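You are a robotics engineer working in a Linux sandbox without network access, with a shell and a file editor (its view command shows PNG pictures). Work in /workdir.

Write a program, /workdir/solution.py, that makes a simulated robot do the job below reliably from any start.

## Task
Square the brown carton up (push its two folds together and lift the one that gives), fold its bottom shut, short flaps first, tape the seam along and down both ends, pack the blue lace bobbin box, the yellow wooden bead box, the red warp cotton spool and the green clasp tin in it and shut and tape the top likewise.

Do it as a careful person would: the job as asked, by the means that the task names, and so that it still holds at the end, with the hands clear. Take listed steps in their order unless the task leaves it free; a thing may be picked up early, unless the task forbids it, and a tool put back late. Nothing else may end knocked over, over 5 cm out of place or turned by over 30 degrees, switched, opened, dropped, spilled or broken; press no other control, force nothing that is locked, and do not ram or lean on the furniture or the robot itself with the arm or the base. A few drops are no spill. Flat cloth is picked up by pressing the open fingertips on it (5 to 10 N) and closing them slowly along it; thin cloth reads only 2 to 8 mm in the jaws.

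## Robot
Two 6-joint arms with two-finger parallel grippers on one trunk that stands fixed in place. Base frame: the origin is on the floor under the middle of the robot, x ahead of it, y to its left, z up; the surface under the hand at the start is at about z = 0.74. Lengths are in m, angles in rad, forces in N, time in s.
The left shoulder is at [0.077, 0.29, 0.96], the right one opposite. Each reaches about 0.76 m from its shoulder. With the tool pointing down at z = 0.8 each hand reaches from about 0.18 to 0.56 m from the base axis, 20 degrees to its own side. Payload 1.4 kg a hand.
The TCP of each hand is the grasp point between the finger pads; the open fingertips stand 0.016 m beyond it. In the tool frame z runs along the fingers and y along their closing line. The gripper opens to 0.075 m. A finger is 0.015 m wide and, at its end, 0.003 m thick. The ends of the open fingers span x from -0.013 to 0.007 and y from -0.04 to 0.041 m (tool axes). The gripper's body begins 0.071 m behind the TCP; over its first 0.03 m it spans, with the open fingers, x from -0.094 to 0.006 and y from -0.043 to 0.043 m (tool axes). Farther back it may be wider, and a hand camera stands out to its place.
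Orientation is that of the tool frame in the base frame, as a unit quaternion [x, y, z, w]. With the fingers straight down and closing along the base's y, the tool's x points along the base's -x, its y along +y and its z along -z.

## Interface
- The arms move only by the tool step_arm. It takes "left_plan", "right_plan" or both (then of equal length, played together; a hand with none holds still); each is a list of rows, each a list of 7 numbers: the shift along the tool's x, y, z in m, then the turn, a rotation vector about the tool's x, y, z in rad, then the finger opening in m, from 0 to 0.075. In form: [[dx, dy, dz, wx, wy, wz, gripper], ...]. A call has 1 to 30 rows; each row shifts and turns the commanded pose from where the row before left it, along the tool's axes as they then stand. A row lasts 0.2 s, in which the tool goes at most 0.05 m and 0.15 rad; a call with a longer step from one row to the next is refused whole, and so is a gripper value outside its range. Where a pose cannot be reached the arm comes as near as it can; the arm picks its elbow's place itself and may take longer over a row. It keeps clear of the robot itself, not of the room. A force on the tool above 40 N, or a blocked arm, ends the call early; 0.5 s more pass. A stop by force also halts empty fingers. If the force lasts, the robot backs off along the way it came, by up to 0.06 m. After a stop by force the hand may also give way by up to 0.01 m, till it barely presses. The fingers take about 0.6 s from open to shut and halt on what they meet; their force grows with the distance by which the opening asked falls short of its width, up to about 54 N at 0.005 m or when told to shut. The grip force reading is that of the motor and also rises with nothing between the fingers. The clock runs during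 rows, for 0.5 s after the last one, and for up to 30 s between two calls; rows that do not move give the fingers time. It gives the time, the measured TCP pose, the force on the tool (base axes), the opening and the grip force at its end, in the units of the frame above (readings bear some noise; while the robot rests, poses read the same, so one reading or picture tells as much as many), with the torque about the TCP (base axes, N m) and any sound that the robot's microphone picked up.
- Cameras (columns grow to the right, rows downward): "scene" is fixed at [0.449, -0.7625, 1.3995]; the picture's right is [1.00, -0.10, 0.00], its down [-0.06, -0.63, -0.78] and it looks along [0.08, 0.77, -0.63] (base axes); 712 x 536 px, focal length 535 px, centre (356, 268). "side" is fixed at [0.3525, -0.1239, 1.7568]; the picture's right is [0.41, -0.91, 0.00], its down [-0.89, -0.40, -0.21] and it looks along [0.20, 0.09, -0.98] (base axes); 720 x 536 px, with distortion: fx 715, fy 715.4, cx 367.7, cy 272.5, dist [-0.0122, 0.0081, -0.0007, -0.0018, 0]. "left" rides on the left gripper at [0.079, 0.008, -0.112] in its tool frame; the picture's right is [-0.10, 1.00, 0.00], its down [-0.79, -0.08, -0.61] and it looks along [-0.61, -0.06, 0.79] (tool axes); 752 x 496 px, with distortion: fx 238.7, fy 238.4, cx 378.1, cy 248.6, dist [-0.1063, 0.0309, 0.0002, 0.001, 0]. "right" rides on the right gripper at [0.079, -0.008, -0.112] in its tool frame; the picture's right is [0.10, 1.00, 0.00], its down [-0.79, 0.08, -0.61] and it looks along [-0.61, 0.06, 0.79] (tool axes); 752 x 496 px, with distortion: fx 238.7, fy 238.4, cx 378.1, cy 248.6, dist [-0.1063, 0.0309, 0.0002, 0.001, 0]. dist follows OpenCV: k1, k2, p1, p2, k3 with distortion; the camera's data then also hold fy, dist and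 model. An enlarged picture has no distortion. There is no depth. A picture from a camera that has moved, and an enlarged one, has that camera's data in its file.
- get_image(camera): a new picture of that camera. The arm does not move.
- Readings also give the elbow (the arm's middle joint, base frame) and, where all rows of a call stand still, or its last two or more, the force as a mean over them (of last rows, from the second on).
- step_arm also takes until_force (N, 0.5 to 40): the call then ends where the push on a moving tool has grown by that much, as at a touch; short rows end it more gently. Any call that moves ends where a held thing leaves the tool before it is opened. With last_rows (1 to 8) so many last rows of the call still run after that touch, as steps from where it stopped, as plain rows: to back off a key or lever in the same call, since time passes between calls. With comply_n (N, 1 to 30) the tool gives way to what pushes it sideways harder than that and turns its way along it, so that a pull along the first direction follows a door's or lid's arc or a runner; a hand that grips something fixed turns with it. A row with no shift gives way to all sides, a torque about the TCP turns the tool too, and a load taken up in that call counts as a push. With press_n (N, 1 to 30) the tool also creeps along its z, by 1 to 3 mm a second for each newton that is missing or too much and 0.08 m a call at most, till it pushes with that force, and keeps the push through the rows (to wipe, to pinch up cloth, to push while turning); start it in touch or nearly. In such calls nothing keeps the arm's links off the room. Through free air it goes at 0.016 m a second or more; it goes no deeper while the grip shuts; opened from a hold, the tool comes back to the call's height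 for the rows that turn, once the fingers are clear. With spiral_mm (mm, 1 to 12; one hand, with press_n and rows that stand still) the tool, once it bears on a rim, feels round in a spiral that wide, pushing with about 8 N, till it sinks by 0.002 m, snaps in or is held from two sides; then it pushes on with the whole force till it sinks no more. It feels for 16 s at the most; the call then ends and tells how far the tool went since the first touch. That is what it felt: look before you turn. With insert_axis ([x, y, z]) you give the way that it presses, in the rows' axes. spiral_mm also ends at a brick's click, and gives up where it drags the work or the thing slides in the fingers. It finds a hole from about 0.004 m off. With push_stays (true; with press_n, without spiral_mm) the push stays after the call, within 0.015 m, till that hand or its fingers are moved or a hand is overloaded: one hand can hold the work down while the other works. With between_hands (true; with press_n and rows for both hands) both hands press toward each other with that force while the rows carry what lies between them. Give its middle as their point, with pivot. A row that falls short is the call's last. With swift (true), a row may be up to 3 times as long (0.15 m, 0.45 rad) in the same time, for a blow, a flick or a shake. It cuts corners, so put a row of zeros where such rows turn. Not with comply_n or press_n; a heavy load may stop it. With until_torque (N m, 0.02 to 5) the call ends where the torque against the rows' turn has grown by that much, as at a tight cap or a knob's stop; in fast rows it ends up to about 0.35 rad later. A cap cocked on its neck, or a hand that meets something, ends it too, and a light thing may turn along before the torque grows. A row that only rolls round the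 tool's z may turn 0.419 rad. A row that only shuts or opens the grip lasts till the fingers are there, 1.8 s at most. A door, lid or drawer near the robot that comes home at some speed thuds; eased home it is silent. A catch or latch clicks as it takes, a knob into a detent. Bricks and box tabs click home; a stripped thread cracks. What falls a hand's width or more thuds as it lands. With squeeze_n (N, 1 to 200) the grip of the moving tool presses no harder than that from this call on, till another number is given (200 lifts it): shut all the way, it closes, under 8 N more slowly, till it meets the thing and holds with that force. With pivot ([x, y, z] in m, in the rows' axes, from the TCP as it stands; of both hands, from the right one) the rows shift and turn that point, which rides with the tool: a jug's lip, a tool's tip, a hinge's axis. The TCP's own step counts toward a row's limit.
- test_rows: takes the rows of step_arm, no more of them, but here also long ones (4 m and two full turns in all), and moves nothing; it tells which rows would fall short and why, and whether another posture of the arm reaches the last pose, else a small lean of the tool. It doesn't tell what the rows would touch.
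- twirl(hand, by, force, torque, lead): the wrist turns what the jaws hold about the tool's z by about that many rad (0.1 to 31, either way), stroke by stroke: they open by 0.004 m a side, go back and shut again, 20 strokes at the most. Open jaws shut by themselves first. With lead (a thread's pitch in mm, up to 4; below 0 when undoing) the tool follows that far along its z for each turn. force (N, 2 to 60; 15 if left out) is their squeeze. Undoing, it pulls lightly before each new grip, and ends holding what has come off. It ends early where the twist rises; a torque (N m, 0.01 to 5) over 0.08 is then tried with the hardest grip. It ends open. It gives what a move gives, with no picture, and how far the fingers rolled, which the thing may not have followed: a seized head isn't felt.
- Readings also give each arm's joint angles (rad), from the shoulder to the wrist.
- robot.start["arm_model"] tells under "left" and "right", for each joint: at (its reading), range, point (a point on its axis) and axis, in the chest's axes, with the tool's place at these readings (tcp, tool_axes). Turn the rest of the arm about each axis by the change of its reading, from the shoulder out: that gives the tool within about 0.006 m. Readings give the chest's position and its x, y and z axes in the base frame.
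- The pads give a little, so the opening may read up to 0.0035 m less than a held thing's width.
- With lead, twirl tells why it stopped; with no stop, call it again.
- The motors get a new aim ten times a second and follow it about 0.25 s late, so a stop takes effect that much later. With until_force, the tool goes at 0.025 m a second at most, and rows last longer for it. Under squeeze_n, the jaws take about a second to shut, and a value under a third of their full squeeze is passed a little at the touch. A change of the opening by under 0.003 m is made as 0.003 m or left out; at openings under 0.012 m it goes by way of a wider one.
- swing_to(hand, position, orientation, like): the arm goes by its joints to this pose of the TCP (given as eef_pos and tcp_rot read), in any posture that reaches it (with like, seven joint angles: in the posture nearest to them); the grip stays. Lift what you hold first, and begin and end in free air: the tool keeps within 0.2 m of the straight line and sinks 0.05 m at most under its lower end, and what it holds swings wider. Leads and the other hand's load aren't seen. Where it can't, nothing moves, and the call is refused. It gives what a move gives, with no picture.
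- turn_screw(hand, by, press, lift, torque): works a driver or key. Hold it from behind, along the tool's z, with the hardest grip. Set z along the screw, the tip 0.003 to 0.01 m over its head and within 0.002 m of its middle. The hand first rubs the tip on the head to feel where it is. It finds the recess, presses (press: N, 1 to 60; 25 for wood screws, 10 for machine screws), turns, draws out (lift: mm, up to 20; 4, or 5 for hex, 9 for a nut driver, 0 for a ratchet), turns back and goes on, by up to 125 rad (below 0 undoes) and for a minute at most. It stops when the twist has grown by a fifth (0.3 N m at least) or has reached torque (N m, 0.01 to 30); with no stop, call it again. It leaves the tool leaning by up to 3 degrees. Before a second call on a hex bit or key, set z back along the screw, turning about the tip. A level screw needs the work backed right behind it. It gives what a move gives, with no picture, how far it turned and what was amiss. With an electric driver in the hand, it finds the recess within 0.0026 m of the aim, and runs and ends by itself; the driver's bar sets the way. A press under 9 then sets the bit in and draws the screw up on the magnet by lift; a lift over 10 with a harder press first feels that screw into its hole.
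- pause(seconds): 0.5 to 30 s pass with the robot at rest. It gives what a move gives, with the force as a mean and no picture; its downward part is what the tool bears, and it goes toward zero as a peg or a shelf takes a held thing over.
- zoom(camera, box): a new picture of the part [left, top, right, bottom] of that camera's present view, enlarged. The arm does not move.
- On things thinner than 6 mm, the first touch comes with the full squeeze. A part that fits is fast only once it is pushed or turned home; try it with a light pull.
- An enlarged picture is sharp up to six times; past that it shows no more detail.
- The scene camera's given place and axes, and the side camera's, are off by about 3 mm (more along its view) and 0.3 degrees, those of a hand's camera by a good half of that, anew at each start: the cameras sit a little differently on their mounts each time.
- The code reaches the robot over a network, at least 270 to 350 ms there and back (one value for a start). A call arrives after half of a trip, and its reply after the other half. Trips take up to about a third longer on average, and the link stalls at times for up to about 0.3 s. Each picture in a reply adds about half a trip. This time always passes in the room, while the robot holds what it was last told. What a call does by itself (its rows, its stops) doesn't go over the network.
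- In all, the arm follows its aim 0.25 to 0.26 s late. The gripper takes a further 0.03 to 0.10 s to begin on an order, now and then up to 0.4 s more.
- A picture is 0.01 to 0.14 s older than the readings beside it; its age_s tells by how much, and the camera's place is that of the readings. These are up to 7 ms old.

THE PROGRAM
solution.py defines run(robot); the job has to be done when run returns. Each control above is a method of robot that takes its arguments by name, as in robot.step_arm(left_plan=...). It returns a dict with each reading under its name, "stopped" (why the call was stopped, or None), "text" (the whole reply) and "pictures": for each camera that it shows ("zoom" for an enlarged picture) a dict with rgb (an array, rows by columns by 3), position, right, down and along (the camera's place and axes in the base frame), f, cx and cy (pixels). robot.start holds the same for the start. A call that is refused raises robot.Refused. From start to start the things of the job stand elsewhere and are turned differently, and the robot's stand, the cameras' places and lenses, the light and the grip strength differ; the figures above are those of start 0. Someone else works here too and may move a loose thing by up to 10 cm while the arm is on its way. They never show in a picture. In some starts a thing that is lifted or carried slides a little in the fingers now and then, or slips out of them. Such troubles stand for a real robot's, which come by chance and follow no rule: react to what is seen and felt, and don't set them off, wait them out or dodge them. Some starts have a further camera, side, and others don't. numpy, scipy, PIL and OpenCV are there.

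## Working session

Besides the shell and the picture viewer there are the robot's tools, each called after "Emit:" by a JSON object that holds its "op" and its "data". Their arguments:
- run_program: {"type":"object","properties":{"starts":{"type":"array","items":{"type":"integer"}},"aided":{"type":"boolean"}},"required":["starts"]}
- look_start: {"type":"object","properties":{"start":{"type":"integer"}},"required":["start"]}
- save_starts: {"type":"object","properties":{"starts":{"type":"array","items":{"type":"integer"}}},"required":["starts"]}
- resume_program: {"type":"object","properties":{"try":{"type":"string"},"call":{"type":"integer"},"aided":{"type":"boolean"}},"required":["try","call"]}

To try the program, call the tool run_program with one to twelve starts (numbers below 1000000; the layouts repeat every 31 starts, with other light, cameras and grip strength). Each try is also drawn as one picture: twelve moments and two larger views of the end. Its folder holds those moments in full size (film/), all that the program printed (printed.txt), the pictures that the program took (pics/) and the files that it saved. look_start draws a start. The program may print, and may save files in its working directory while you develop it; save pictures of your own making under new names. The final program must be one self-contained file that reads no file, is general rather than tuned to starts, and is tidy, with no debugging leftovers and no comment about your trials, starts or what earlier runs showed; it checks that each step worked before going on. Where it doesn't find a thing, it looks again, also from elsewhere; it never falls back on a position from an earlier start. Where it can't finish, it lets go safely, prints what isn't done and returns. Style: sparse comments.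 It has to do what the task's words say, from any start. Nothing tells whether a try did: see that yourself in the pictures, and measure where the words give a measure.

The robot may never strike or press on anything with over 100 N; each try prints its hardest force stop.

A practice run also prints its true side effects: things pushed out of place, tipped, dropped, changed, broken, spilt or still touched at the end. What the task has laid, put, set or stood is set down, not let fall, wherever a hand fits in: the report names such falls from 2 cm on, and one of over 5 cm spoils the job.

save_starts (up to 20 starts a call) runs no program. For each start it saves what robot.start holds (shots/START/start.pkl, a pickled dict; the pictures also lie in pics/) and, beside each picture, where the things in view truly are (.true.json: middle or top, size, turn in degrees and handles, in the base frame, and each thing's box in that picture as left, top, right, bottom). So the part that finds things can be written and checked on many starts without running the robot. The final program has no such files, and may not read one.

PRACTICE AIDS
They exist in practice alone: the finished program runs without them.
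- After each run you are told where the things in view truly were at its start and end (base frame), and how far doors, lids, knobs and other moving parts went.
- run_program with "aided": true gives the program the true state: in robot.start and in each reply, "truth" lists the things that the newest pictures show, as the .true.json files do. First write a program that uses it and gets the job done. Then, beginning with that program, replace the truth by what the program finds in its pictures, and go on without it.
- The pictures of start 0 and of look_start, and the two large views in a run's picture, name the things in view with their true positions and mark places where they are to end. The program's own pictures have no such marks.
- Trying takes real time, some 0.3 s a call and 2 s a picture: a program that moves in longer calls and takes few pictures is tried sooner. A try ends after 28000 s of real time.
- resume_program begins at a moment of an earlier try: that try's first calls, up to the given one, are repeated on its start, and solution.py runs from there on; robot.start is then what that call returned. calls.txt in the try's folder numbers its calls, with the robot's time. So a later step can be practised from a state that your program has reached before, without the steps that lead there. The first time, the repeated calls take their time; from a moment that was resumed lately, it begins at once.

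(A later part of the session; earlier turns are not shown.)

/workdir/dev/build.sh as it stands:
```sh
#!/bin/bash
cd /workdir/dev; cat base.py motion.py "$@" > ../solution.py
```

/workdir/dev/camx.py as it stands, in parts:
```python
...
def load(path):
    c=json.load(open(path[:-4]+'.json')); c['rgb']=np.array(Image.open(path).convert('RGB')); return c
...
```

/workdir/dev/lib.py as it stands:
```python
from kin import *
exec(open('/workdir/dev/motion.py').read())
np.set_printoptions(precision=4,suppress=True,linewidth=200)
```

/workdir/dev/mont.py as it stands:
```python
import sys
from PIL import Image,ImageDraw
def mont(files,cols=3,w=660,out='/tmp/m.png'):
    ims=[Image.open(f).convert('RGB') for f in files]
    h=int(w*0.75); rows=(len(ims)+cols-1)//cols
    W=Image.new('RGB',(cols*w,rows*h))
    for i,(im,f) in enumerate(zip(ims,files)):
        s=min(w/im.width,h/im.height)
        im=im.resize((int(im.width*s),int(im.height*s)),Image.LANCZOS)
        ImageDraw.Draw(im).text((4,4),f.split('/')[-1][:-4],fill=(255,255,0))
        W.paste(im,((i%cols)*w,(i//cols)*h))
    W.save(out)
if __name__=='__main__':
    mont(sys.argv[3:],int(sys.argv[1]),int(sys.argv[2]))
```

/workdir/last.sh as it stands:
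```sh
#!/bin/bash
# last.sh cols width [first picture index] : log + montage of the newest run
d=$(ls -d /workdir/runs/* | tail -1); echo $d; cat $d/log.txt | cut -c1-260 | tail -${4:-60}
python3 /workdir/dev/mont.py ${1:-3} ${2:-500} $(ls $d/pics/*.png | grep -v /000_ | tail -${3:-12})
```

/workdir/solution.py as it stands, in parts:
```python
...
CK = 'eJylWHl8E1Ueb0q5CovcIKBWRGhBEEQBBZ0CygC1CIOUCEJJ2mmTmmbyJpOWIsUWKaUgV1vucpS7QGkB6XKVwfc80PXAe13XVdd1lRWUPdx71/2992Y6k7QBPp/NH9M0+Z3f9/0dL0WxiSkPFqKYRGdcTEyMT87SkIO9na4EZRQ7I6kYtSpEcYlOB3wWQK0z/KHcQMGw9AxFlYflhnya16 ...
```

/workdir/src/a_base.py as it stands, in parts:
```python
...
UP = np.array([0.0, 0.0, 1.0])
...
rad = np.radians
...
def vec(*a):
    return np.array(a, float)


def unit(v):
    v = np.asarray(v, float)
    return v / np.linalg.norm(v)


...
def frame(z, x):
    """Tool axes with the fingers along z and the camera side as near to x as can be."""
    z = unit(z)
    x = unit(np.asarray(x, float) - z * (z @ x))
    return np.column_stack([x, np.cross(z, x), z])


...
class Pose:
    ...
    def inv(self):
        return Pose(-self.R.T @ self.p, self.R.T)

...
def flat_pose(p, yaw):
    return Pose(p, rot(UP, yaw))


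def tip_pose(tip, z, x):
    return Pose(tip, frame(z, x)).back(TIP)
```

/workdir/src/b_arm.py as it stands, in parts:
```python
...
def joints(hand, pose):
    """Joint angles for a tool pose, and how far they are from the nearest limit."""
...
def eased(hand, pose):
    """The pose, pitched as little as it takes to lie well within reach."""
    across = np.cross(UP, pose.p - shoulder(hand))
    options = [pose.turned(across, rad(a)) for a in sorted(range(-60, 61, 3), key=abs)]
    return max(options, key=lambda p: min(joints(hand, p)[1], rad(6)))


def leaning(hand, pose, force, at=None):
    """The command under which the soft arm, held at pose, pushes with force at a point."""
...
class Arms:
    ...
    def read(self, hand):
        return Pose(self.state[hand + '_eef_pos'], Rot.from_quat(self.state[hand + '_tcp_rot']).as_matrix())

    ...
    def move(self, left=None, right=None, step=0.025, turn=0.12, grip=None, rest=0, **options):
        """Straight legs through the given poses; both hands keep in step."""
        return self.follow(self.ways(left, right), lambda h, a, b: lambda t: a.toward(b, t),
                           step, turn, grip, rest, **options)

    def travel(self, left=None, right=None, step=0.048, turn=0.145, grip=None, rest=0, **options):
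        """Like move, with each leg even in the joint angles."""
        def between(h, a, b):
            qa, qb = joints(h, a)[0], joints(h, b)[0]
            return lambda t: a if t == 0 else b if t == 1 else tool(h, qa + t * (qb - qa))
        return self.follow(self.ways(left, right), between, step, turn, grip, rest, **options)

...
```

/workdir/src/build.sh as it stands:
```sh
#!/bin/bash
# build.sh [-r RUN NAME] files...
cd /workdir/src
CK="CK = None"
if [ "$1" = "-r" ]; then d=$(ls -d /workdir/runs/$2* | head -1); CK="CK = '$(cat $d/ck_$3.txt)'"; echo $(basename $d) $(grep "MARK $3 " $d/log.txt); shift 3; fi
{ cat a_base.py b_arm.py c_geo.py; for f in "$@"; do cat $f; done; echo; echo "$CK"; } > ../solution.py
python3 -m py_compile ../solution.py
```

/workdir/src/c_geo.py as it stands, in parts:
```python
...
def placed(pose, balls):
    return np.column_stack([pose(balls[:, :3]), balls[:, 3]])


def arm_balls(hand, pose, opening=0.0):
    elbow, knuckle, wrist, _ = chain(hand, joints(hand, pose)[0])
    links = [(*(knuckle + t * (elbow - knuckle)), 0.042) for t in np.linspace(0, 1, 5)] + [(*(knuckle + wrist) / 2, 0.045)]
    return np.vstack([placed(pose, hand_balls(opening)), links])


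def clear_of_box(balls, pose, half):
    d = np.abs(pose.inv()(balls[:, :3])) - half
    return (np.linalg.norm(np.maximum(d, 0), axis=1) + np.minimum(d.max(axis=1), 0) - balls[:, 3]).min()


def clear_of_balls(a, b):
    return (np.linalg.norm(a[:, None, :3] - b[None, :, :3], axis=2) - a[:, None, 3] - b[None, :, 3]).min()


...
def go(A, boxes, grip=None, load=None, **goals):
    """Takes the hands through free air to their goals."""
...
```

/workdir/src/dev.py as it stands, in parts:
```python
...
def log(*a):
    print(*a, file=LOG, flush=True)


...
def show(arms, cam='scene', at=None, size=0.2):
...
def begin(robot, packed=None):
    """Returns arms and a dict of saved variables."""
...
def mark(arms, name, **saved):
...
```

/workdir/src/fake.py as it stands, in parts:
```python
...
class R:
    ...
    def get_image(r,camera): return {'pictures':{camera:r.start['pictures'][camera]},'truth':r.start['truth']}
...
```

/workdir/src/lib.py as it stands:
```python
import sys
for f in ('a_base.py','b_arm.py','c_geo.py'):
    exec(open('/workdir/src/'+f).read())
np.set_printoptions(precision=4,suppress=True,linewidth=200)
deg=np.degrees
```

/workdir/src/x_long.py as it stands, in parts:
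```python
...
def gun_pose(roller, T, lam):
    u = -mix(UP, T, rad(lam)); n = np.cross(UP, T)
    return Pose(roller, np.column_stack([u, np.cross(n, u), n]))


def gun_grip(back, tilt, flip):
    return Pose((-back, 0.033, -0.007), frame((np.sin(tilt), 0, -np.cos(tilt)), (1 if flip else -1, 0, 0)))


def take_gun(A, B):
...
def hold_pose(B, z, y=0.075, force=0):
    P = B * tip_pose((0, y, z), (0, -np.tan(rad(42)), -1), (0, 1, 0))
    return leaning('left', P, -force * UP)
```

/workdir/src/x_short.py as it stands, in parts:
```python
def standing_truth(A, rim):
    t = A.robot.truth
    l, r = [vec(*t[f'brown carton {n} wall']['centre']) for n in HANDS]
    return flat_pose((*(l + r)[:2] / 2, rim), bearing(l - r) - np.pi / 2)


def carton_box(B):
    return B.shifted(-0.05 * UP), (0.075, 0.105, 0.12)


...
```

```bash
cd /workdir; ./last.sh 3 400 6 50
```

```text
/workdir/runs/036_start24
   route left 2 0.003
   route right 2 0.003
#58 t133 l [504 -57 921] e[-1 -0 1|-1 0 0] F[2 -1 1] o0.0 
#58 t133 r [322 -170 978] e[-0 1 1|0 -0 0] F[0 -1 1] o0.0 
#59 t134 l [504 -57 921] e[-2 -0 1|-1 0 0] F[3 -1 1] o0.0 
#59 t134 r [321 -170 978] e[-1 1 1|-0 0 0] F[1 0 1] o0.0 
#60 t137 l [476 -69 915] e[10 6 -1|1 -2 2] F[7 1 -1] o0.0 
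#60 t137 r [364 -149 969] e[-16 -4 -4|-1 4 1] F[-3 -4 1] o0.0 
   PIC61 bb=13 bt=1 bw=93 fb=25 ft=0 lb=93 lt=-0 lw=87 rb=88 rw=87 carton[0.381, -0.19, 0.86] -56.0 90
#62 t140 l [483 -68 917] e[1 0 2|-1 -0 0] F[3 -0 1] o0.0 
#62 t140 r [389 -134 925] e[-1 7 8|2 -0 1] F[-2 -2 8] o0.0 
   PIC63 bb=11 bt=1 bw=93 fb=90 ft=0 lb=93 lt=-0 lw=87 rb=90 rw=87 carton[0.381, -0.19, 0.86] -56.0 90
#65 t146 l [505 -56 922] e[-0 0 2|-0 -0 0] F[-4 2 0] o0.0 
#65 t146 r [351 -156 985] e[2 0 0|-0 -0 -0] F[3 2 1] o0.0 
   PIC66 bb=2 bt=2 bw=93 fb=51 ft=-0 lb=93 lt=-0 lw=87 rb=89 rw=87 carton[0.385, -0.185, 0.86] -57.0 90
#67 t148 l [506 -56 973] e[0 0 0|-0 0 0] F[-3 1 -2] o0.0 
#67 t148 r [322 -170 924] e[-0 1 1|-0 0 -0] F[2 1 1] o0.0 
#68 t151 l [458 -81 968] e[18 2 7|-0 -5 2] F[9 1 3] o0.0 
#68 t151 r [345 -158 922] e[-13 -2 -4|-1 3 1] F[-6 -3 -0] o0.0 
   PIC69 bb=27 bt=1 bw=92 fb=51 ft=0 lb=93 lt=-0 lw=88 rb=88 rw=88 carton[0.381, -0.189, 0.86] -56.0 90
#70 t154 l [438 -101 934] e[12 -17 29|-6 -5 -2] F[-0 1 12] o0.0 
#70 t154 r [345 -158 921] e[-0 0 1|0 0 0] F[-0 -0 3] o0.0 
   PIC71 bb=90 bt=1 bw=93 fb=51 ft=0 lb=93 lt=-0 lw=87 rb=90 rw=87 carton[0.382, -0.188, 0.86] -56.0 90
#73 t160 l [478 -71 982] e[-1 -0 2|-1 -0 0] F[-7 3 -2] o0.0 
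#73 t160 r [323 -170 924] e[1 1 0|0 0 -0] F[2 0 -0] o0.0 
   PIC74 bb=51 bt=1 bw=93 fb=51 ft=0 lb=93 lt=-0 lw=87 rb=90 rw=87 carton[0.382, -0.189, 0.86] -56.0 90
#75 t162 r [323 -170 924] e[1 1 0|0 0 -0] F[3 1 -0] o0.0 
== MARK long call 75
```

View /tmp/m.png

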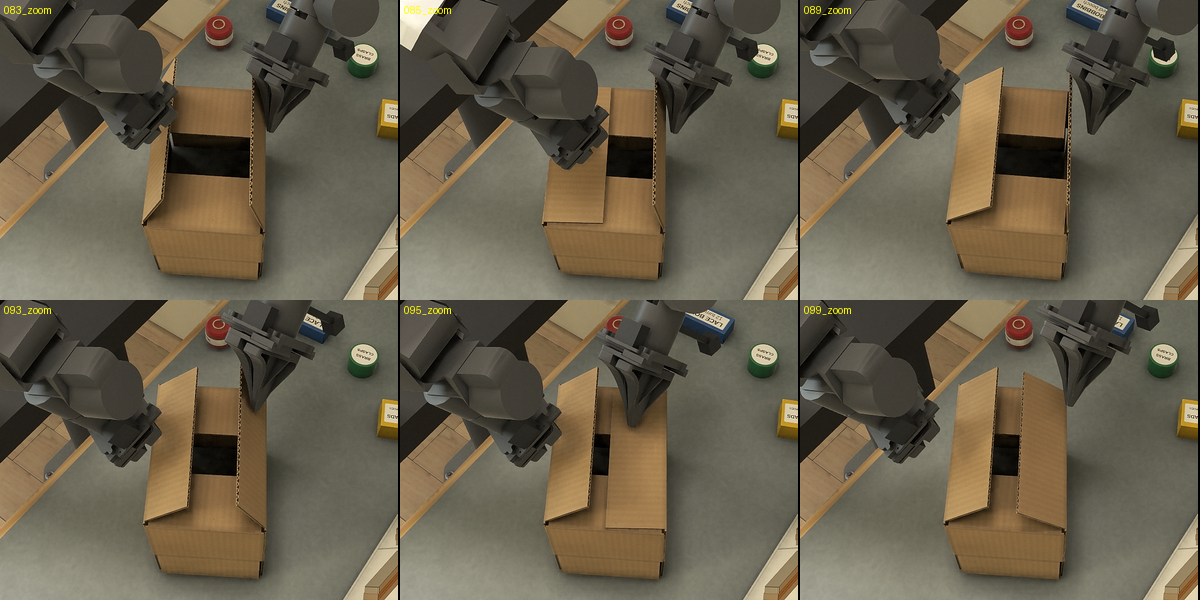

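```bash
cd /workdir/src; cat > /tmp/s4.py <<'E'
import sys; sys.path.insert(0,'/workdir/src')
from lib import *
import pickle
exec(open('/workdir/src/x_long.py').read())
g=gun_grip(0.19,rad(15),True)
for run,ns in (('033_start24',(85,91,93)),('015_start17',range(12,30))):
  for n,cmd,st in pickle.load(open(f'/workdir/runs/{run}/rec.pkl','rb')):
    if n in ns:
        C=Pose(*cmd['right']); M=Pose(st['right_eef_pos'],Rot.from_quat(st['right_tcp_rot']).as_matrix())
        G=M*g.inv()
        L=leaning('right',M,4.5*UP,G((-0.11,0.05,0)))
        print(n,'dq',np.round(deg(joints('right',C)[0]-joints('right',M)[0]),1),'model',np.round(deg(joints('right',L)[0]-joints('right',M)[0]),1),np.round((C.p-M.p)*1000),np.round((L.p-M.p)*1000), 'q',np.round(deg(joints('right',M)[0])))
E
python3 /tmp/s4.py
```

```text
85 dq [-0.1 -1.   0.3  1.  -2.1 -0.2] model [ 0.  -0.3 -0.2  0.9 -3.2  0.1] [1. 7. 9.] [5. 7. 8.] q [-46.  39.  72.  72.  78.  76.]
91 dq [-0.1 -2.5 -0.4 -3.7 -0.9  2.2] model [ 0.  -0.4 -0.3 -2.4 -0.7 -0.3] [ 4.  2. 37.] [ 5.  1. 14.] q [-10.  19.  98.  -1.  52. -15.]
93 dq [-0.1 -2.4 -0.7 -3.3 -0.9  2.1] model [ 0.  -0.4 -0.3 -2.5 -0.7 -0.3] [ 4.  2. 38.] [ 5.  1. 14.] q [-10.  19.  98.  -1.  52. -14.]
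13 dq [ 0.  -0.3 -0.7  1.1 -2.1  0. ] model [ 0.  -0.3 -0.2  0.7 -3.3  0.1] [3. 5. 8.] [5. 7. 8.] q [-43.  52.  50.  81.  77.  79.]
15 dq [-0.1  0.2 -0.2 -4.5 -0.8 -1.3] model [-0.  -0.3 -0.4 -3.  -0.2 -1.3] [ 9. -1. 17.] [ 7. -2. 16.] q [-12. -11. 139. -17.  60. -28.]
17 dq [-0.1  0.2 -0.3 -4.4 -0.8 -1.4] model [-0.  -0.3 -0.4 -3.  -0.2 -1.3] [10. -1. 17.] [ 7. -2. 16.] q [-12. -11. 140. -17.  60. -28.]
18 dq [-0.1 -0.1  0.  -3.9 -0.7 -1.3] model [ 0.  -0.3 -0.3 -3.1 -0.2 -1.3] [ 7. -2. 15.] [ 8. -2. 16.] q [-12.  -3. 146. -33.  60. -28.]
19 dq [-0.1 -0.   0.2 -1.1 -0.6 -1.3] model [-0.  -0.3 -0.3 -3.2 -0.2 -1.4] [ 1. -0.  3.] [ 7. -2. 17.] q [-12.  -1. 148. -39.  59. -28.]
20 dq [-0.1 -0.   0.3 -0.3 -0.5 -1. ] model [-0.  -0.3 -0.3 -3.3 -0.2 -1.4] [-1. -0. -1.] [ 7. -2. 17.] q [-12.   0. 148. -42.  59. -28.]
22 dq [ 0.  -0.1  0.2  0.1 -0.4  0.6] model [ 0.  -0.3 -0.3 -3.3 -0.  -1.5] [-2.  2. -1.] [ 7. -1. 18.] q [ -5.  -5. 153. -43.  66. -28.]
23 dq [ 0.1 -0.8  0.2  1.3 -0.4  1. ] model [ 0.  -0.3 -0.3 -3.3  0.1 -1.6] [-4.  2. -2.] [ 7. -1. 18.] q [  3.  -8. 157. -45.  75. -26.]
24 dq [-0.3 -0.6  0.4  1.2 -0.8  0.7] model [-0.  -0.3 -0.3 -3.3  0.2 -1.5] [-4. -0. -4.] [ 7. -0. 18.] q [ 14. -11. 159. -45.  84. -23.]
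26 dq [-0.3 -0.6  0.3  1.3 -0.6  0.9] model [ 0.  -0.3 -0.3 -3.3  0.2 -1.5] [-4. -0. -4.] [ 7. -0. 18.] q [ 14. -11. 159. -45.  84. -23.]
```

```bash
cd /workdir/src; cat >> x_long.py <<'E'


def taper(B, g, y, z, lam, force=(0, 0), x=0):
    roller = B((x, y, z))
    G = gun_pose(roller, B.R[:, 1], lam)
    return leaning('right', leaning('right', G * g, 5.3 * UP, G((-0.11, 0.05, 0))), B.R @ (0, *force), roller)
E
cat > x_t.py <<'E'
def run(robot):
    A, S = begin(robot, CK)
    B = standing_truth(A, 0.91)
    go(A, [carton_box(B)], left=hold_pose(B, 0.08), grip={'left': 0.056})
    g = take_gun(A, B)
    A.move(left=hold_pose(B, 0.045), step=0.012)
    A.move(left=[hold_pose(B, 0.035, force=3), hold_pose(B, 0.02, force=7), hold_pose(B, 0.006, force=14)], step=0.008, rest=1)
    show(A, at=B.p, size=0.25)
    B = standing_truth(A, 0.91)
    A.travel(right=[taper(B, g, -0.26, 0, 0, x=-0.03), taper(B, g, -0.14, -0.06, 0)])
    show(A, at=B.p, size=0.3)
    mark(A, 'gun', B=B, g=g)
    A.move(right=[taper(B, g, -0.115, -0.06, 0), taper(B, g, -0.115, -0.06, 0, (5, 0))], step=0.008, rest=2)
    show(A, at=B((0, -0.1, 0)), size=0.15)
    A.move(right=taper(B, g, -0.115, -0.01, 0, (5, 2)), step=0.008)
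    show(A, at=B((0, -0.1, 0)), size=0.15)
    A.move(right=[taper(B, g, -0.103 - 0.012 * np.cos(a), 0.003 + 0.012 * np.sin(a), 5, (5, -7 * np.sin(a))) for a in rad([0, 30, 60, 90])] + [taper(B, g, -0.04, 0.015, 10, (3, -8))], step=0.008)
    show(A, at=B((0, -0.1, 0)), size=0.15)
    mark(A, 'top', B=B, g=g)
E
./build.sh -r 036 long dev.py x_short.py x_long.py x_t.py; python3 fake.py 24 "standing_truth=lambda A,r: flat_pose((0.442,-0.15,0.91),rad(34))"; cat /tmp/fake/log.txt | cut -c1-160 | grep -v '^#\|PIC'
```

```text
036_start24 == MARK long call 75
== MARK gun call 92
== MARK top call 99
#99 t47 r [459 -170 1104] e[0 -0 0|0 -0 -0] F[0 -1 -0] o0.0 ['']
   route left 1 0.003
   route right 2 0.001
== MARK gun call 92
== MARK top call 99
```

Emit:
{"op": "resume_program", "data": {"try": "036_start24", "call": 75, "aided": true}}

```text
start 24: the program ran to its end; ended at 214 s after 24 calls; force stops 0; side effects: carton back bottom is still touched; carton front bottom is still touched; tape gun is still touched; picture: runs/037_start24/film.png
truly, at the start (base frame, m): brown carton middle [0.395, -0.1, 0.741], turned -90.0 degrees; blue lace bobbin box middle [0.352, 0.221, 0.754], turned -176.0 degrees; brown carton inside top [0.35, -0.1, 0.813], turned -90.0 degrees; yellow wooden bead box middle [0.601, 0.135, 0.758], turned -154.0 degrees; red warp cotton spool middle [0.259, 0.109, 0.761], turned -59.0 degrees; green clasp tin middle [0.489, 0.201, 0.757], turned -168.0 degrees; brown carton left bottom flap middle [0.313, -0.07, 0.747], turned to 0.0 degrees (shut 90.0, open 0.0); brown carton front bottom flap middle [0.31, -0.1, 0.741], turned to 0.0 degrees (shut 90.0, open 0.0); brown carton left wall middle [0.395, -0.07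, 0.747], turned to 2.0 degrees (shut 90.0, open 0.0); brown carton back bottom flap middle [0.309, -0.24, 0.75], turned to 0.0 degrees (shut 90.0, open 0.0); brown carton back wall middle [0.395, -0.24, 0.75], turned to 178.0 degrees (shut 90.0, open 0.0); brown carton left top flap middle [0.477, -0.07, 0.747], turned to 0.0 degrees (shut 90.0, open 0.0); brown carton front top flap middle [0.48, -0.1, 0.741], turned to 0.0 degrees (shut 90.0, open 0.0); brown carton back top flap middle [0.48, -0.24, 0.75], turned to 0.0 degrees (shut 90.0, open 0.0); red tape gun middle [0.414, -0.486, 0.769], turned 10.0 degrees; door lever middle [0.089, 0.522, 1.021], turned to -0.0 degrees (shut 0.0, open 40.0)
truly, at the end (base frame, m): brown carton middle [0.381, -0.189, 0.86], turned -56.0 degrees; blue lace bobbin box middle [0.352, 0.221, 0.754], turned -176.0 degrees; brown carton inside top [0.44, -0.149, 0.905], turned -56.0 degrees; yellow wooden bead box middle [0.601, 0.135, 0.758], turned -154.0 degrees; red warp cotton spool middle [0.259, 0.109, 0.761], turned -59.0 degrees; green clasp tin middle [0.489, 0.201, 0.757], turned -168.0 degrees; brown carton left bottom flap middle [0.403, -0.098, 0.905], turned to 93.2 degrees (shut 90.0, open 0.0); brown carton left wall middle [0.385, -0.068, 0.86], turned to 87.4 degrees (shut 90.0, open 0.0); red tape gun middle [0.466, -0.195, 1.069], turned -57.0 degrees; brown carton back bottom flap middle [0.473, -0.134, 0.91], turned to 90.4 degrees (shut 90.0, open 0.0); brown carton front bottom flap middle [0.41, -0.169, 0.91], turned to 90.4 degrees (shut 90.0, open 0.0); brown carton back wall middle [0.503, -0.114, 0.86], turned to 92.6 degrees (shut 90.0, open 0.0); brown carton left top flap middle [0.385, -0.068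, 0.778], turned to -0.0 degrees (shut 90.0, open 0.0); brown carton right bottom flap middle [0.48, -0.206, 0.906], turned to 91.0 degrees (shut 90.0, open 0.0); brown carton back top flap middle [0.503, -0.114, 0.775], turned to 0.5 degrees (shut 90.0, open 0.0); brown carton front top flap middle [0.382, -0.189, 0.775], turned to 1.2 degrees (shut 90.0, open 0.0)
truly, parts that move: brown carton left bottom flap turns from 90 (shut) to 0 (open) degrees: 0 at the start, 0 to 93.3 on the way, 93.2 at the end; brown carton front bottom flap turns from 90 (shut) to 0 (open) degrees: 0 at the start, 0 to 90.4 on the way, 90.4 at the end; brown carton left wall turns from 90 (shut) to 0 (open) degrees: 2 at the start, 2 to 87.7 on the way, 87.4 at the end; brown carton back bottom flap turns from 90 (shut) to 0 (open) degrees: 0 at the start, 0 to 90.4 on the way, 90.4 at the end; brown carton back wall turns from 90 (shut) to 0 (open) degrees: 178 at the start, 92.3 to 178 on the way, 92.6 at the end; brown carton left top flap turns from 90 (shut) to 0 (open) degrees: 0 at the start, 0 to 0 on the way, -0 at the end; brown carton front top flap turns from 90 (shut) to 0 (open) degrees: 0 at the start, -0.5 to 1.2 on the way, 1.2 at the end; brown carton back top flap turns from 90 (shut) to 0 (open) degrees: 0 at the start, 0 to 2.1 on the way, 0.5 at the end
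```

```bash
cd /workdir; ./last.sh 3 600 6 50
```

```text
/workdir/runs/037_start24
   route left 1 0.003
#76 t164 l [393 -79 1002] e[-1 1 -0|-0 0 -1] F[4 -4 2] o55.9 
   route right 2 0.001
#77 t167 r [340 -514 843] e[0 2 1|0 -0 -0] F[0 -0 2] o49.9 
#78 t169 r [340 -515 764] e[0 2 2|0 -0 -0] F[-0 -1 2] o49.9 
#79 t171 r [340 -515 763] e[-0 2 1|0 0 -0] F[-3 2 2] o21.8 
#80 t174 r [390 -561 764] e[2 0 2|-0 -0 -1] F[-1 0 4] o21.8 
#81 t176 r [390 -562 764] e[2 0 2|-0 -0 -1] F[0 0 0] o49.9 
#82 t178 r [388 -561 841] e[1 1 -1|0 0 -0] F[4 -2 -1] o49.9 
#83 t184 r [393 -554 840] e[1 0 1|-0 0 0] F[-4 5 1] o49.9 
#84 t186 r [403 -537 762] e[0 -0 0|-0 0 0] F[-0 0 2] o49.9 
#85 t187 r [404 -536 761] e[0 0 -1|-0 0 0] F[1 -1 0] o21.8 
#86 t189 r [401 -541 904] e[-2 -5 -8|-2 1 0] F[-0 1 -6] o21.8 
#87 t191 l [393 -81 970] e[-1 -1 4|-1 -0 -0] F[1 -2 2] o55.9 
#88 t194 l [392 -79 931] e[16 -21 31|-7 -5 -1] F[-3 5 22] o55.4 
   PIC89 bb=90 bt=1 bw=93 fb=90 ft=1 lb=93 lt=-0 lw=87 rb=91 carton[0.381, -0.189, 0.86] -56.0 90 pe gun[0.411, -0.491, 0.91] 59.0 3
#90 t200 r [545 -287 1040] e[-6 3 -16|1 5 -0] F[5 -2 -4] o21.8 
   PIC91 bb=90 bt=0 bw=93 fb=90 lb=93 lt=-0 lw=87 rb=91 rw=87 carton[0.381, -0.189, 0.86] -56.0 90 pe gun[0.544, -0.306, 0.99] -146.0 89
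#92 t202 r [545 -286 1040] e[-6 3 -16|1 5 0] F[3 -1 -4] o21.8 
== MARK gun call 92
#93 t205 r [531 -266 1041] e[11 -17 -6|-6 -3 -3] F[4 -6 -3] o21.8 
   PIC94 bb=90 bt=0 bw=93 fb=90 lb=93 lt=-0 lw=87 rb=91 rw=87 carton[0.381, -0.189, 0.86] -56.0 90 pe gun[0.531, -0.29, 0.992] -68.0 90
#95 t208 r [532 -265 1094] e[11 -17 -9|-6 -2 -3] F[1 -3 -8] o21.8 ['heard: rip']
   PIC96 bb=90 bt=0 bw=93 fb=90 ft=1 lb=93 lt=-0 lw=87 rb=91 carton[0.381, -0.189, 0.86] -56.0 90 pe gun[0.532, -0.289, 1.044] -23.0 90
#97 t212 r [465 -170 1114] e[5 -0 9|1 -2 -0] F[3 -2 4] o21.8 ['heard: rip, rip']
   PIC98 bb=90 bt=0 bw=93 fb=90 ft=1 lb=93 lt=-0 lw=87 rb=91 carton[0.381, -0.189, 0.86] -56.0 90 pe gun[0.466, -0.195, 1.069] -57.0 90
#99 t214 r [464 -170 1114] e[5 1 9|1 -2 -0] F[2 -1 5] o21.8 
== MARK top call 99
```

View /tmp/m.png

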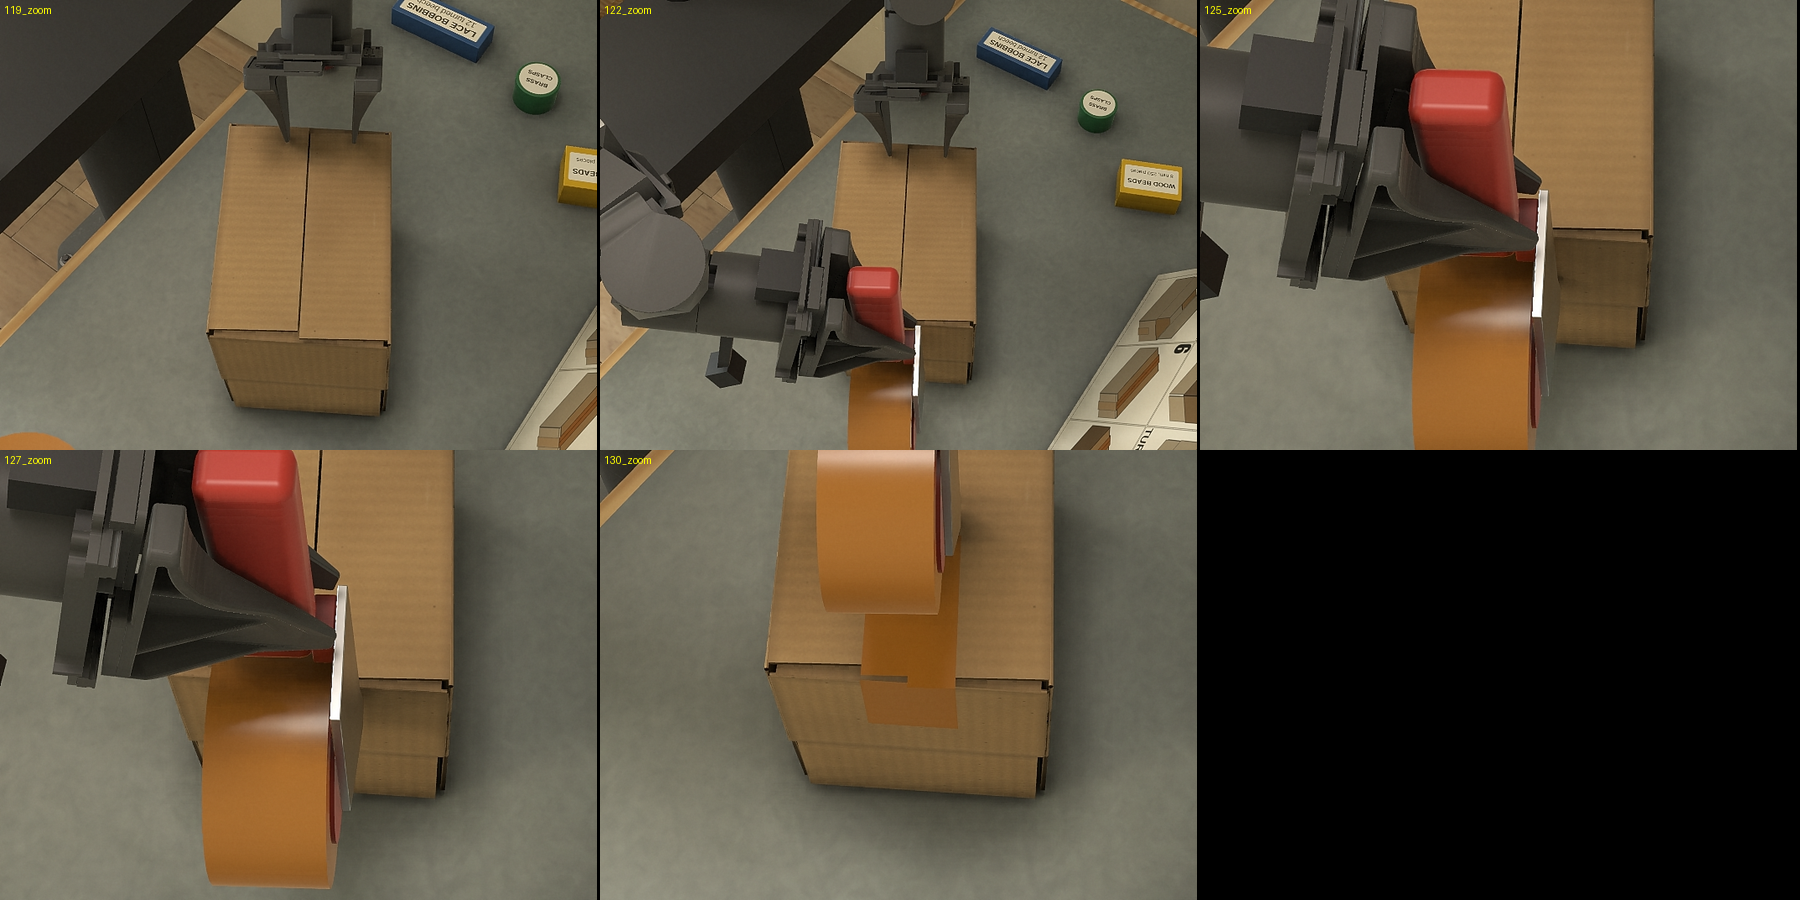

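```bash
cd /workdir/src; cat > x_t.py <<'E'
def run(robot):
    A, S = begin(robot, CK)
    B, g = S['B'], S['g']
    A.move(left=[hold_pose(B, 0.006, force=3), hold_pose(B, 0.04, 0.1)], step=0.012)
    A.move(left=eased('left', Pose((0.5, 0.25, 0.9), frame((0.7, -0.5, -0.4), (0, -0.6, -1)))), step=0.04)
    show(A, at=B.p, size=0.25)
    A.move(right=[taper(B, g, 0.03, 0.015, 30, (3, -8)), taper(B, g, 0.09, 0.015, 50, (3, -8))], step=0.01)
    show(A, at=B.p, size=0.25)
    mark(A, 'edge', B=B, g=g)
    A.move(right=[taper(B, g, 0.103 + 0.012 * np.sin(a), 0.003 + 0.012 * np.cos(a), 58, (2 * np.cos(a) - 1 * np.sin(a), -6 * np.cos(a) - 2 * np.sin(a))) for a in rad([0, 30, 60, 90])], step=0.006)
    show(A, at=B.p, size=0.25)
    A.robot.get_image(camera='left')
    A.move(right=taper(B, g, 0.112, -0.06, 58, (-1, -2)), step=0.008)
    show(A, at=B.p, size=0.25)
    A.robot.get_image(camera='left')
    mark(A, 'down', B=B, g=g)
E
./build.sh -r 037 top dev.py x_short.py x_long.py x_t.py; python3 fake.py 24; cat /tmp/fake/log.txt | cut -c1-160 | grep -v '^#\|PIC'
```

```text
037_start24 == MARK top call 99
== MARK edge call 105
== MARK down call 112
#112 t18 r [306 60 985] e[0 -0 -0|0 -0 0] F[0 -1 -0] o0.0 ['']
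== MARK edge call 105
== MARK down call 112
```

Emit:
{"op": "resume_program", "data": {"try": "037_start24", "call": 99, "aided": true}}

```text
start 24: the program ran to its end; ended at 236 s after 13 calls; force stops 0; side effects: tape gun is still touched; picture: runs/038_start24/film.png
truly, at the start (base frame, m): brown carton middle [0.395, -0.1, 0.741], turned -90.0 degrees; blue lace bobbin box middle [0.352, 0.221, 0.754], turned -176.0 degrees; brown carton inside top [0.35, -0.1, 0.813], turned -90.0 degrees; yellow wooden bead box middle [0.601, 0.135, 0.758], turned -154.0 degrees; red warp cotton spool middle [0.259, 0.109, 0.761], turned -59.0 degrees; green clasp tin middle [0.489, 0.201, 0.757], turned -168.0 degrees; brown carton left bottom flap middle [0.313, -0.07, 0.747], turned to 0.0 degrees (shut 90.0, open 0.0); brown carton front bottom flap middle [0.31, -0.1, 0.741], turned to 0.0 degrees (shut 90.0, open 0.0); brown carton left wall middle [0.395, -0.07, 0.747], turned to 2.0 degrees (shut 90.0, open 0.0); brown carton back bottom flap middle [0.309, -0.24, 0.75], turned to 0.0 degrees (shut 90.0, open 0.0); brown carton back wall middle [0.395, -0.24, 0.75], turned to 178.0 degrees (shut 90.0, open 0.0); brown carton left top flap middle [0.477, -0.07, 0.747], turned to 0.0 degrees (shut 90.0, open 0.0); brown carton front top flap middle [0.48, -0.1, 0.741], turned to 0.0 degrees (shut 90.0, open 0.0); brown carton back top flap middle [0.48, -0.24, 0.75], turned to 0.0 degrees (shut 90.0, open 0.0); red tape gun middle [0.414, -0.486, 0.769], turned 10.0 degrees; door lever middle [0.089, 0.522, 1.021], turned to -0.0 degrees (shut 0.0, open 40.0)
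truly, at the end (base frame, m): brown carton middle [0.384, -0.193, 0.86], turned -55.0 degrees; blue lace bobbin box middle [0.352, 0.221, 0.754], turned -176.0 degrees; brown carton inside top [0.443, -0.152, 0.905], turned -55.0 degrees; yellow wooden bead box middle [0.601, 0.135, 0.758], turned -154.0 degrees; red warp cotton spool middle [0.259, 0.109, 0.761], turned -59.0 degrees; green clasp tin middle [0.489, 0.201, 0.757], turned -168.0 degrees; red tape gun middle [0.319, 0.015, 0.968], turned -57.0 degrees; brown carton left wall middle [0.387, -0.071, 0.86], turned to 87.4 degrees (shut 90.0, open 0.0); brown carton left bottom flap middle [0.405, -0.101, 0.905], turned to 93.2 degrees (shut 90.0, open 0.0); brown carton left top flap middle [0.387, -0.071, 0.778], turned to -0.0 degrees (shut 90.0, open 0.0); brown carton front bottom flap middle [0.413, -0.172, 0.91], turned to 90.4 degrees (shut 90.0, open 0.0); brown carton back bottom flap middle [0.476, -0.136, 0.91], turned to 90.3 degrees (shut 90.0, open 0.0); brown carton back wall middle [0.505, -0.116, 0.86], turned to 92.6 degrees (shut 90.0, open 0.0); brown carton right bottom flap middle [0.483, -0.208, 0.907], turned to 90.8 degrees (shut 90.0, open 0.0); brown carton front top flap middle [0.384, -0.192, 0.775], turned to 0.9 degrees (shut 90.0, open 0.0); brown carton back top flap middle [0.504, -0.116, 0.775], turned to 0.7 degrees (shut 90.0, open 0.0)
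truly, parts that move: brown carton left bottom flap turns from 90 (shut) to 0 (open) degrees: 0 at the start, 0 to 93.2 on the way, 93.2 at the end; brown carton front bottom flap turns from 90 (shut) to 0 (open) degrees: 0 at the start, 0 to 90.4 on the way, 90.4 at the end; brown carton left wall turns from 90 (shut) to 0 (open) degrees: 2 at the start, 2 to 87.4 on the way, 87.4 at the end; brown carton back bottom flap turns from 90 (shut) to 0 (open) degrees: 0 at the start, 0 to 90.4 on the way, 90.3 at the end; brown carton back wall turns from 90 (shut) to 0 (open) degrees: 178 at the start, 92.6 to 178 on the way, 92.6 at the end; brown carton left top flap turns from 90 (shut) to 0 (open) degrees: 0 at the start, 0 to 0 on the way, -0 at the end; brown carton front top flap turns from 90 (shut) to 0 (open) degrees: 0 at the start, 0 to 1.2 on the way, 0.9 at the end; brown carton back top flap turns from 90 (shut) to 0 (open) degrees: 0 at the start, 0 to 1.3 on the way, 0.7 at the end
```

```bash
cd /workdir; ./last.sh 3 600 6 50
```

```text
/workdir/runs/038_start24
#100 t216 l [379 -59 961] e[-1 1 -1|-0 0 -0] F[-2 1 -1] o55.9 
#101 t219 l [499 249 898] e[-1 -1 -2|-0 0 -0] F[-2 -1 0] o55.9 
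   PIC102 bb=90 bt=0 bw=93 fb=90 lb=93 lw=87 rb=91 rt=-0 rw=87 carton[0.381, -0.189, 0.86] -56.0 90 pe gun[0.466, -0.195, 1.069] -56.0 90
#103 t226 r [325 39 1075] e[3 -5 6|-4 -2 -0] F[-0 -2 6] o21.8 ['heard: rip, rip, rip, rip']
   PIC104 bb=90 bt=1 bw=93 fb=90 ft=1 lb=93 lt=-0 lw=87 rb=91 carton[0.376, -0.181, 0.868] -56.0 90 pe gun[0.341, -0.007, 1.056] -54.0 92
#105 t228 r [325 39 1075] e[3 -5 6|-4 -2 -0] F[-1 -1 5] o21.8 
== MARK edge call 105
#106 t230 r [303 64 1042] e[-1 3 -6|1 2 1] F[-2 -4 -5] o21.8 
   PIC107 bb=90 bt=1 bw=93 fb=90 ft=1 lb=93 lt=-0 lw=87 rb=91 carton[0.382, -0.19, 0.86] -56.0 90 pe gun[0.318, 0.015, 1.031] -57.0 90
#109 t234 r [305 62 979] e[-1 3 -6|1 2 0] F[-1 0 -2] o21.8 
   PIC110 bb=90 bt=1 bw=93 fb=90 ft=1 lb=93 lt=-0 lw=87 rb=91 carton[0.384, -0.192, 0.86] -55.0 90 pe gun[0.318, 0.015, 0.969] -57.0 90
#112 t236 r [305 62 979] e[-1 3 -6|1 2 0] F[-0 0 -2] o21.8 
== MARK down call 112
```

View /tmp/m.png

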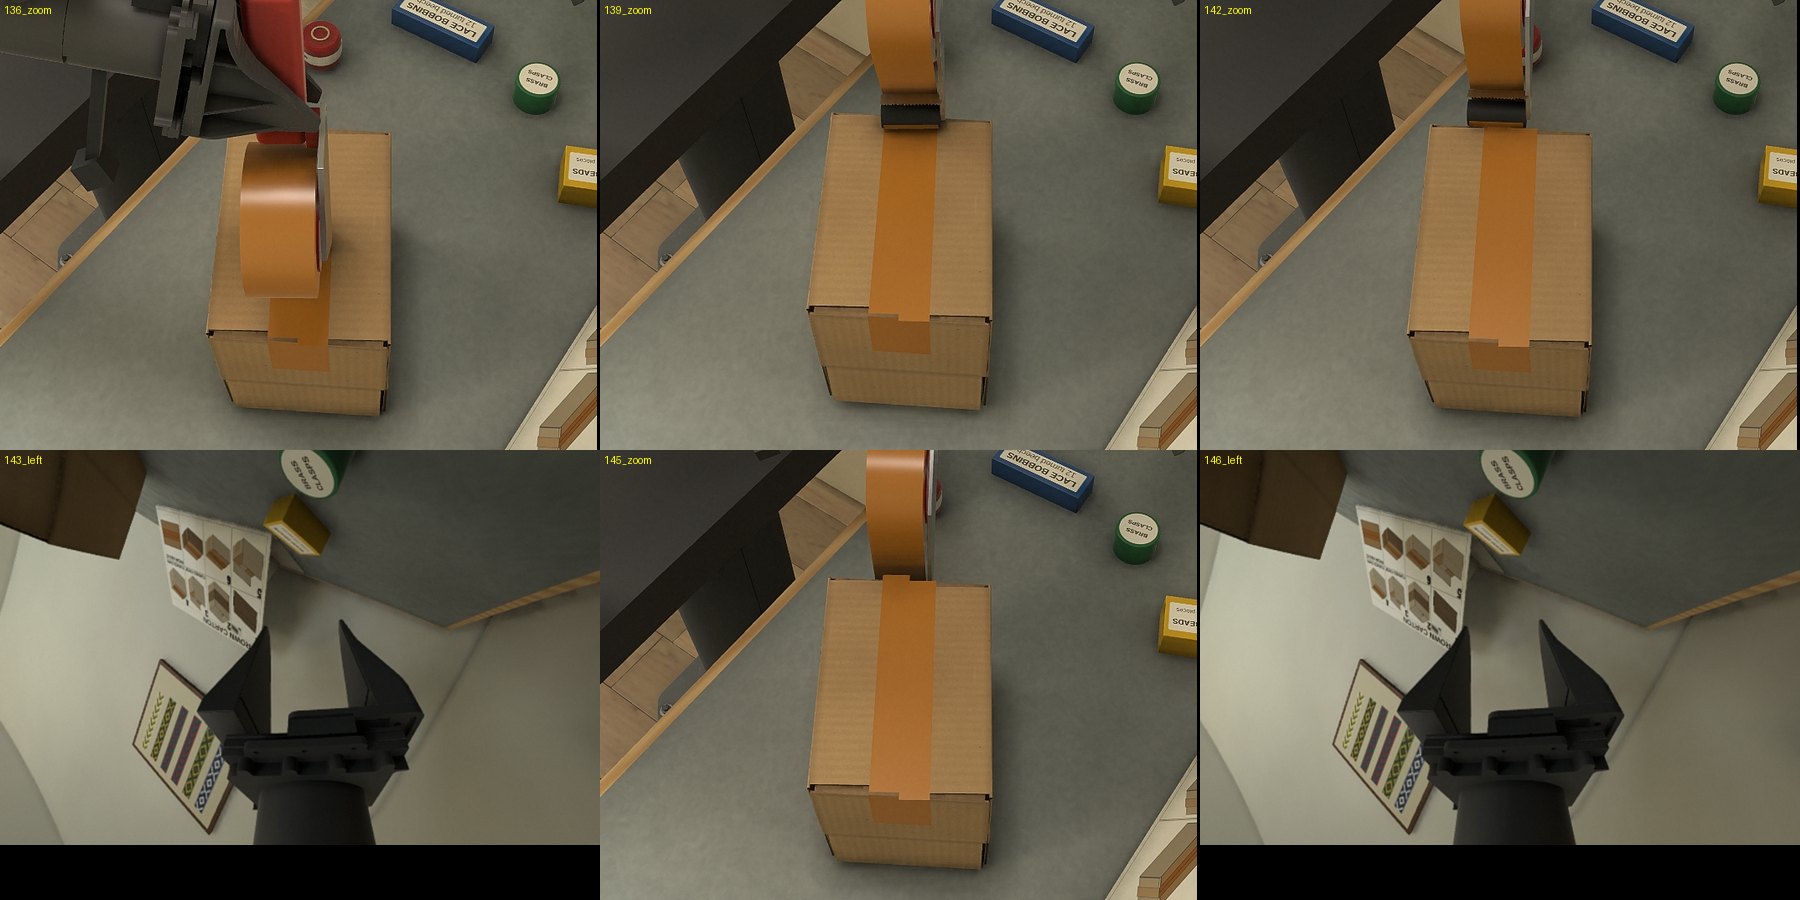

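```bash
cd /workdir/src; cat > /tmp/s5.py <<'E'
import sys; sys.path.insert(0,'/workdir/src')
from lib import *
import itertools
exec(open('/workdir/src/x_long.py').read())
GUN=np.array([(0,0,z,0.015) for z in(-0.015,0.015)]+[(-0.1045+0.03*np.cos(a),0.059+0.03*np.sin(a),0,0.03) for a in np.arange(8)*np.pi/4]+[(u,0.033,0,0.019) for u in np.arange(-0.17,-0.29,-0.027)]+[(-0.04,0.015,-0.02,0.015)])
g=gun_grip(0.19,rad(15),True)
PLAT=(flat_pose((-0.1,0,0.8),0),(0.22,0.6,0.1))
res=[]
for x,y,yaw in itertools.product((0.42,0.45,0.48),(-0.2,-0.15,-0.10,-0.05),(15,25,35,45)):
  best=None
  for lam in (55,65,75):
    R=[]; mr=9; plat=9
    for rim in (0.91,0.846):
        B=flat_pose((x,y,rim),rad(yaw))
        bb=[]
        for yy,zz in((0.103,0.015),(0.115,-0.06)):
            G=gun_pose(B((0,yy,zz)),B.R[:,1],lam); P=G*g
            mr=min(mr,joints('right',P)[1]); a=arm_balls('right',P,0.022); plat=min(plat,clear_of_box(a,*PLAT))
            bb+=[a,placed(G,GUN)]
        R.append((B,np.vstack(bb)))
    if mr<rad(8) or plat<0.005: continue
    for hx,hy,tx,ty in itertools.product((-0.04,0,0.04),(-0.04,0,0.04),(-15,0,20,40),(-15,-25,-35)):
        s=1e9
        for B,bb in R:
            P=B*tip_pose((hx,hy,0.004),(np.tan(rad(tx)),np.tan(rad(ty)),-1),(0,1,0))
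            ml=joints('left',P)[1]
            if ml<rad(8): s=-1e9;break
            c=clear_of_balls(arm_balls('left',P,0.03),bb)
            s=min(s,c*1000,deg(ml)*2,deg(mr)*2,plat*1000+10)
        if s>0 and (best is None or s>best[0]): best=(round(s),x,y,yaw,lam,hx,hy,tx,ty,'mr',round(deg(mr)),'ml',round(deg(ml)),'plat',round(plat*1000))
  if best: res.append(best)
for r in sorted(res,reverse=True): print(r)
E
time python3 /tmp/s5.py
```

```text
(24, 0.48, -0.05, 25, 75, -0.04, -0.04, 20, -35, 'mr', 23, 'ml', 44, 'plat', 14)
(22, 0.48, -0.1, 25, 75, -0.04, 0, 20, -35, 'mr', 24, 'ml', 44, 'plat', 12)
(22, 0.45, -0.1, 15, 75, -0.04, 0, 20, -35, 'mr', 16, 'ml', 62, 'plat', 32)
(21, 0.48, -0.1, 15, 75, -0.04, 0, 20, -35, 'mr', 18, 'ml', 52, 'plat', 50)
(19, 0.42, -0.05, 15, 75, -0.04, -0.04, 0, -35, 'mr', 10, 'ml', 56, 'plat', 9)
(18, 0.42, -0.1, 15, 75, -0.04, 0.04, 20, -25, 'mr', 13, 'ml', 63, 'plat', 8)
(16, 0.48, -0.05, 35, 65, -0.04, 0, 20, -35, 'mr', 33, 'ml', 56, 'plat', 6)
(16, 0.45, -0.05, 25, 65, -0.04, 0.04, 20, -25, 'mr', 23, 'ml', 63, 'plat', 14)
(16, 0.42, -0.15, 15, 75, -0.04, 0.04, 20, -25, 'mr', 14, 'ml', 46, 'plat', 6)
(13, 0.42, -0.05, 45, 55, 0.04, 0.04, -15, -25, 'mr', 36, 'ml', 52, 'plat', 27)
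(13, 0.42, -0.1, 45, 55, 0.04, 0.04, -15, -25, 'mr', 30, 'ml', 44, 'plat', 27)
(13, 0.42, -0.15, 45, 55, 0.04, 0.04, -15, -25, 'mr', 24, 'ml', 28, 'plat', 27)
(12, 0.48, -0.1, 35, 65, -0.04, 0.04, 20, -35, 'mr', 30, 'ml', 56, 'plat', 6)
(12, 0.48, -0.15, 25, 75, -0.04, 0.04, 20, -35, 'mr', 26, 'ml', 43, 'plat', 10)
(12, 0.48, -0.15, 15, 75, -0.04, 0.04, 20, -35, 'mr', 20, 'ml', 50, 'plat', 53)
(12, 0.45, -0.1, 25, 65, -0.04, 0.04, 20, -35, 'mr', 24, 'ml', 75, 'plat', 14)
(12, 0.45, -0.15, 15, 75, -0.04, 0.04, 20, -35, 'mr', 17, 'ml', 60, 'plat', 32)
(9, 0.45, -0.2, 15, 75, -0.04, 0.04, 20, -35, 'mr', 19, 'ml', 37, 'plat', 29)
(8, 0.45, -0.05, 45, 55, 0.04, 0.04, -15, -35, 'mr', 35, 'ml', 66, 'plat', 27)
(8, 0.45, -0.1, 45, 55, 0.04, 0.04, -15, -35, 'mr', 28, 'ml', 56, 'plat', 27)
(8, 0.45, -0.15, 45, 55, 0.04, 0.04, -15, -35, 'mr', 23, 'ml', 40, 'plat', 27)
(8, 0.45, -0.2, 45, 55, 0.04, 0.04, -15, -35, 'mr', 14, 'ml', 23, 'plat', 27)
(8, 0.42, -0.2, 45, 55, 0.04, 0.04, -15, -35, 'mr', 13, 'ml', 35, 'plat', 27)
(6, 0.48, -0.05, 15, 65, -0.04, 0.04, 20, -25, 'mr', 8, 'ml', 65, 'plat', 74)
(5, 0.45, -0.05, 15, 65, -0.04, 0.04, 20, -25, 'mr', 13, 'ml', 67, 'plat', 57)
(5, 0.45, -0.15, 25, 65, -0.04, 0.04, 20, -35, 'mr', 26, 'ml', 52, 'plat', 14)
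(5, 0.42, -0.05, 35, 55, 0.04, 0.04, -15, -35, 'mr', 29, 'ml', 62, 'plat', 27)
(4, 0.48, -0.15, 45, 55, 0.04, 0.04, -15, -35, 'mr', 22, 'ml', 27, 'plat', 32)
(4, 0.48, -0.2, 15, 75, -0.04, 0.04, 20, -35, 'mr', 23, 'ml', 28, 'plat', 55)
(2, 0.48, -0.2, 25, 75, -0.04, 0.04, 20, -35, 'mr', 16, 'ml', 20, 'plat', 7)
(1, 0.48, -0.05, 45, 55, 0.04, 0.04, -15, -35, 'mr', 34, 'ml', 55, 'plat', 32)
(0, 0.48, -0.1, 45, 55, 0.04, 0.04, -15, -35, 'mr', 28, 'ml', 42, 'plat', 32)
(0, 0.42, -0.1, 35, 55, 0.04, 0.04, -15, -35, 'mr', 30, 'ml', 57, 'plat', 27)
real	0m3.464s
user	0m3.492s
sys	0m0.068s
```

```bash
cd /workdir/src; cat > x_t.py <<'E'
def run(robot):
    A, S = begin(robot, CK)
    B, g = S['B'], S['g']
    p = vec(0.5, 0.14, 0.87)
    P = Pose(p, frame(unit(vec(0.05, -1, -0.45)), (0, 0, -1)))
    log(np.degrees(joints('left', P)[0]))
    A.move(left=P, step=0.03)
    A.robot.get_image(camera='left')
    A.move(right=taper(B, g, 0.15, -0.04, 58), step=0.01)
    A.robot.get_image(camera='left')
    A.move(right=taper(B, g, 0.15, 0.06, 50), step=0.01)
    A.robot.get_image(camera='left')
    show(A, at=B((0, 0.1, 0)), size=0.15)
    show(A, 'side', at=B((0, 0.1, 0)), size=0.15)
E
./build.sh -r 038 down dev.py x_short.py x_long.py x_t.py; python3 fake.py 24; cat /tmp/fake/log.txt | cut -c1-160 | grep -v '^#\|PIC'
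```

```text
038_start24 == MARK down call 112

#117 t8 r [295 75 1128] e[-0 -0 0|0 0 0] F[0 -1 -0] o0.0 ['']
[  3.5021  40.1502  89.8795  36.1148  24.9751 -74.7787]
```

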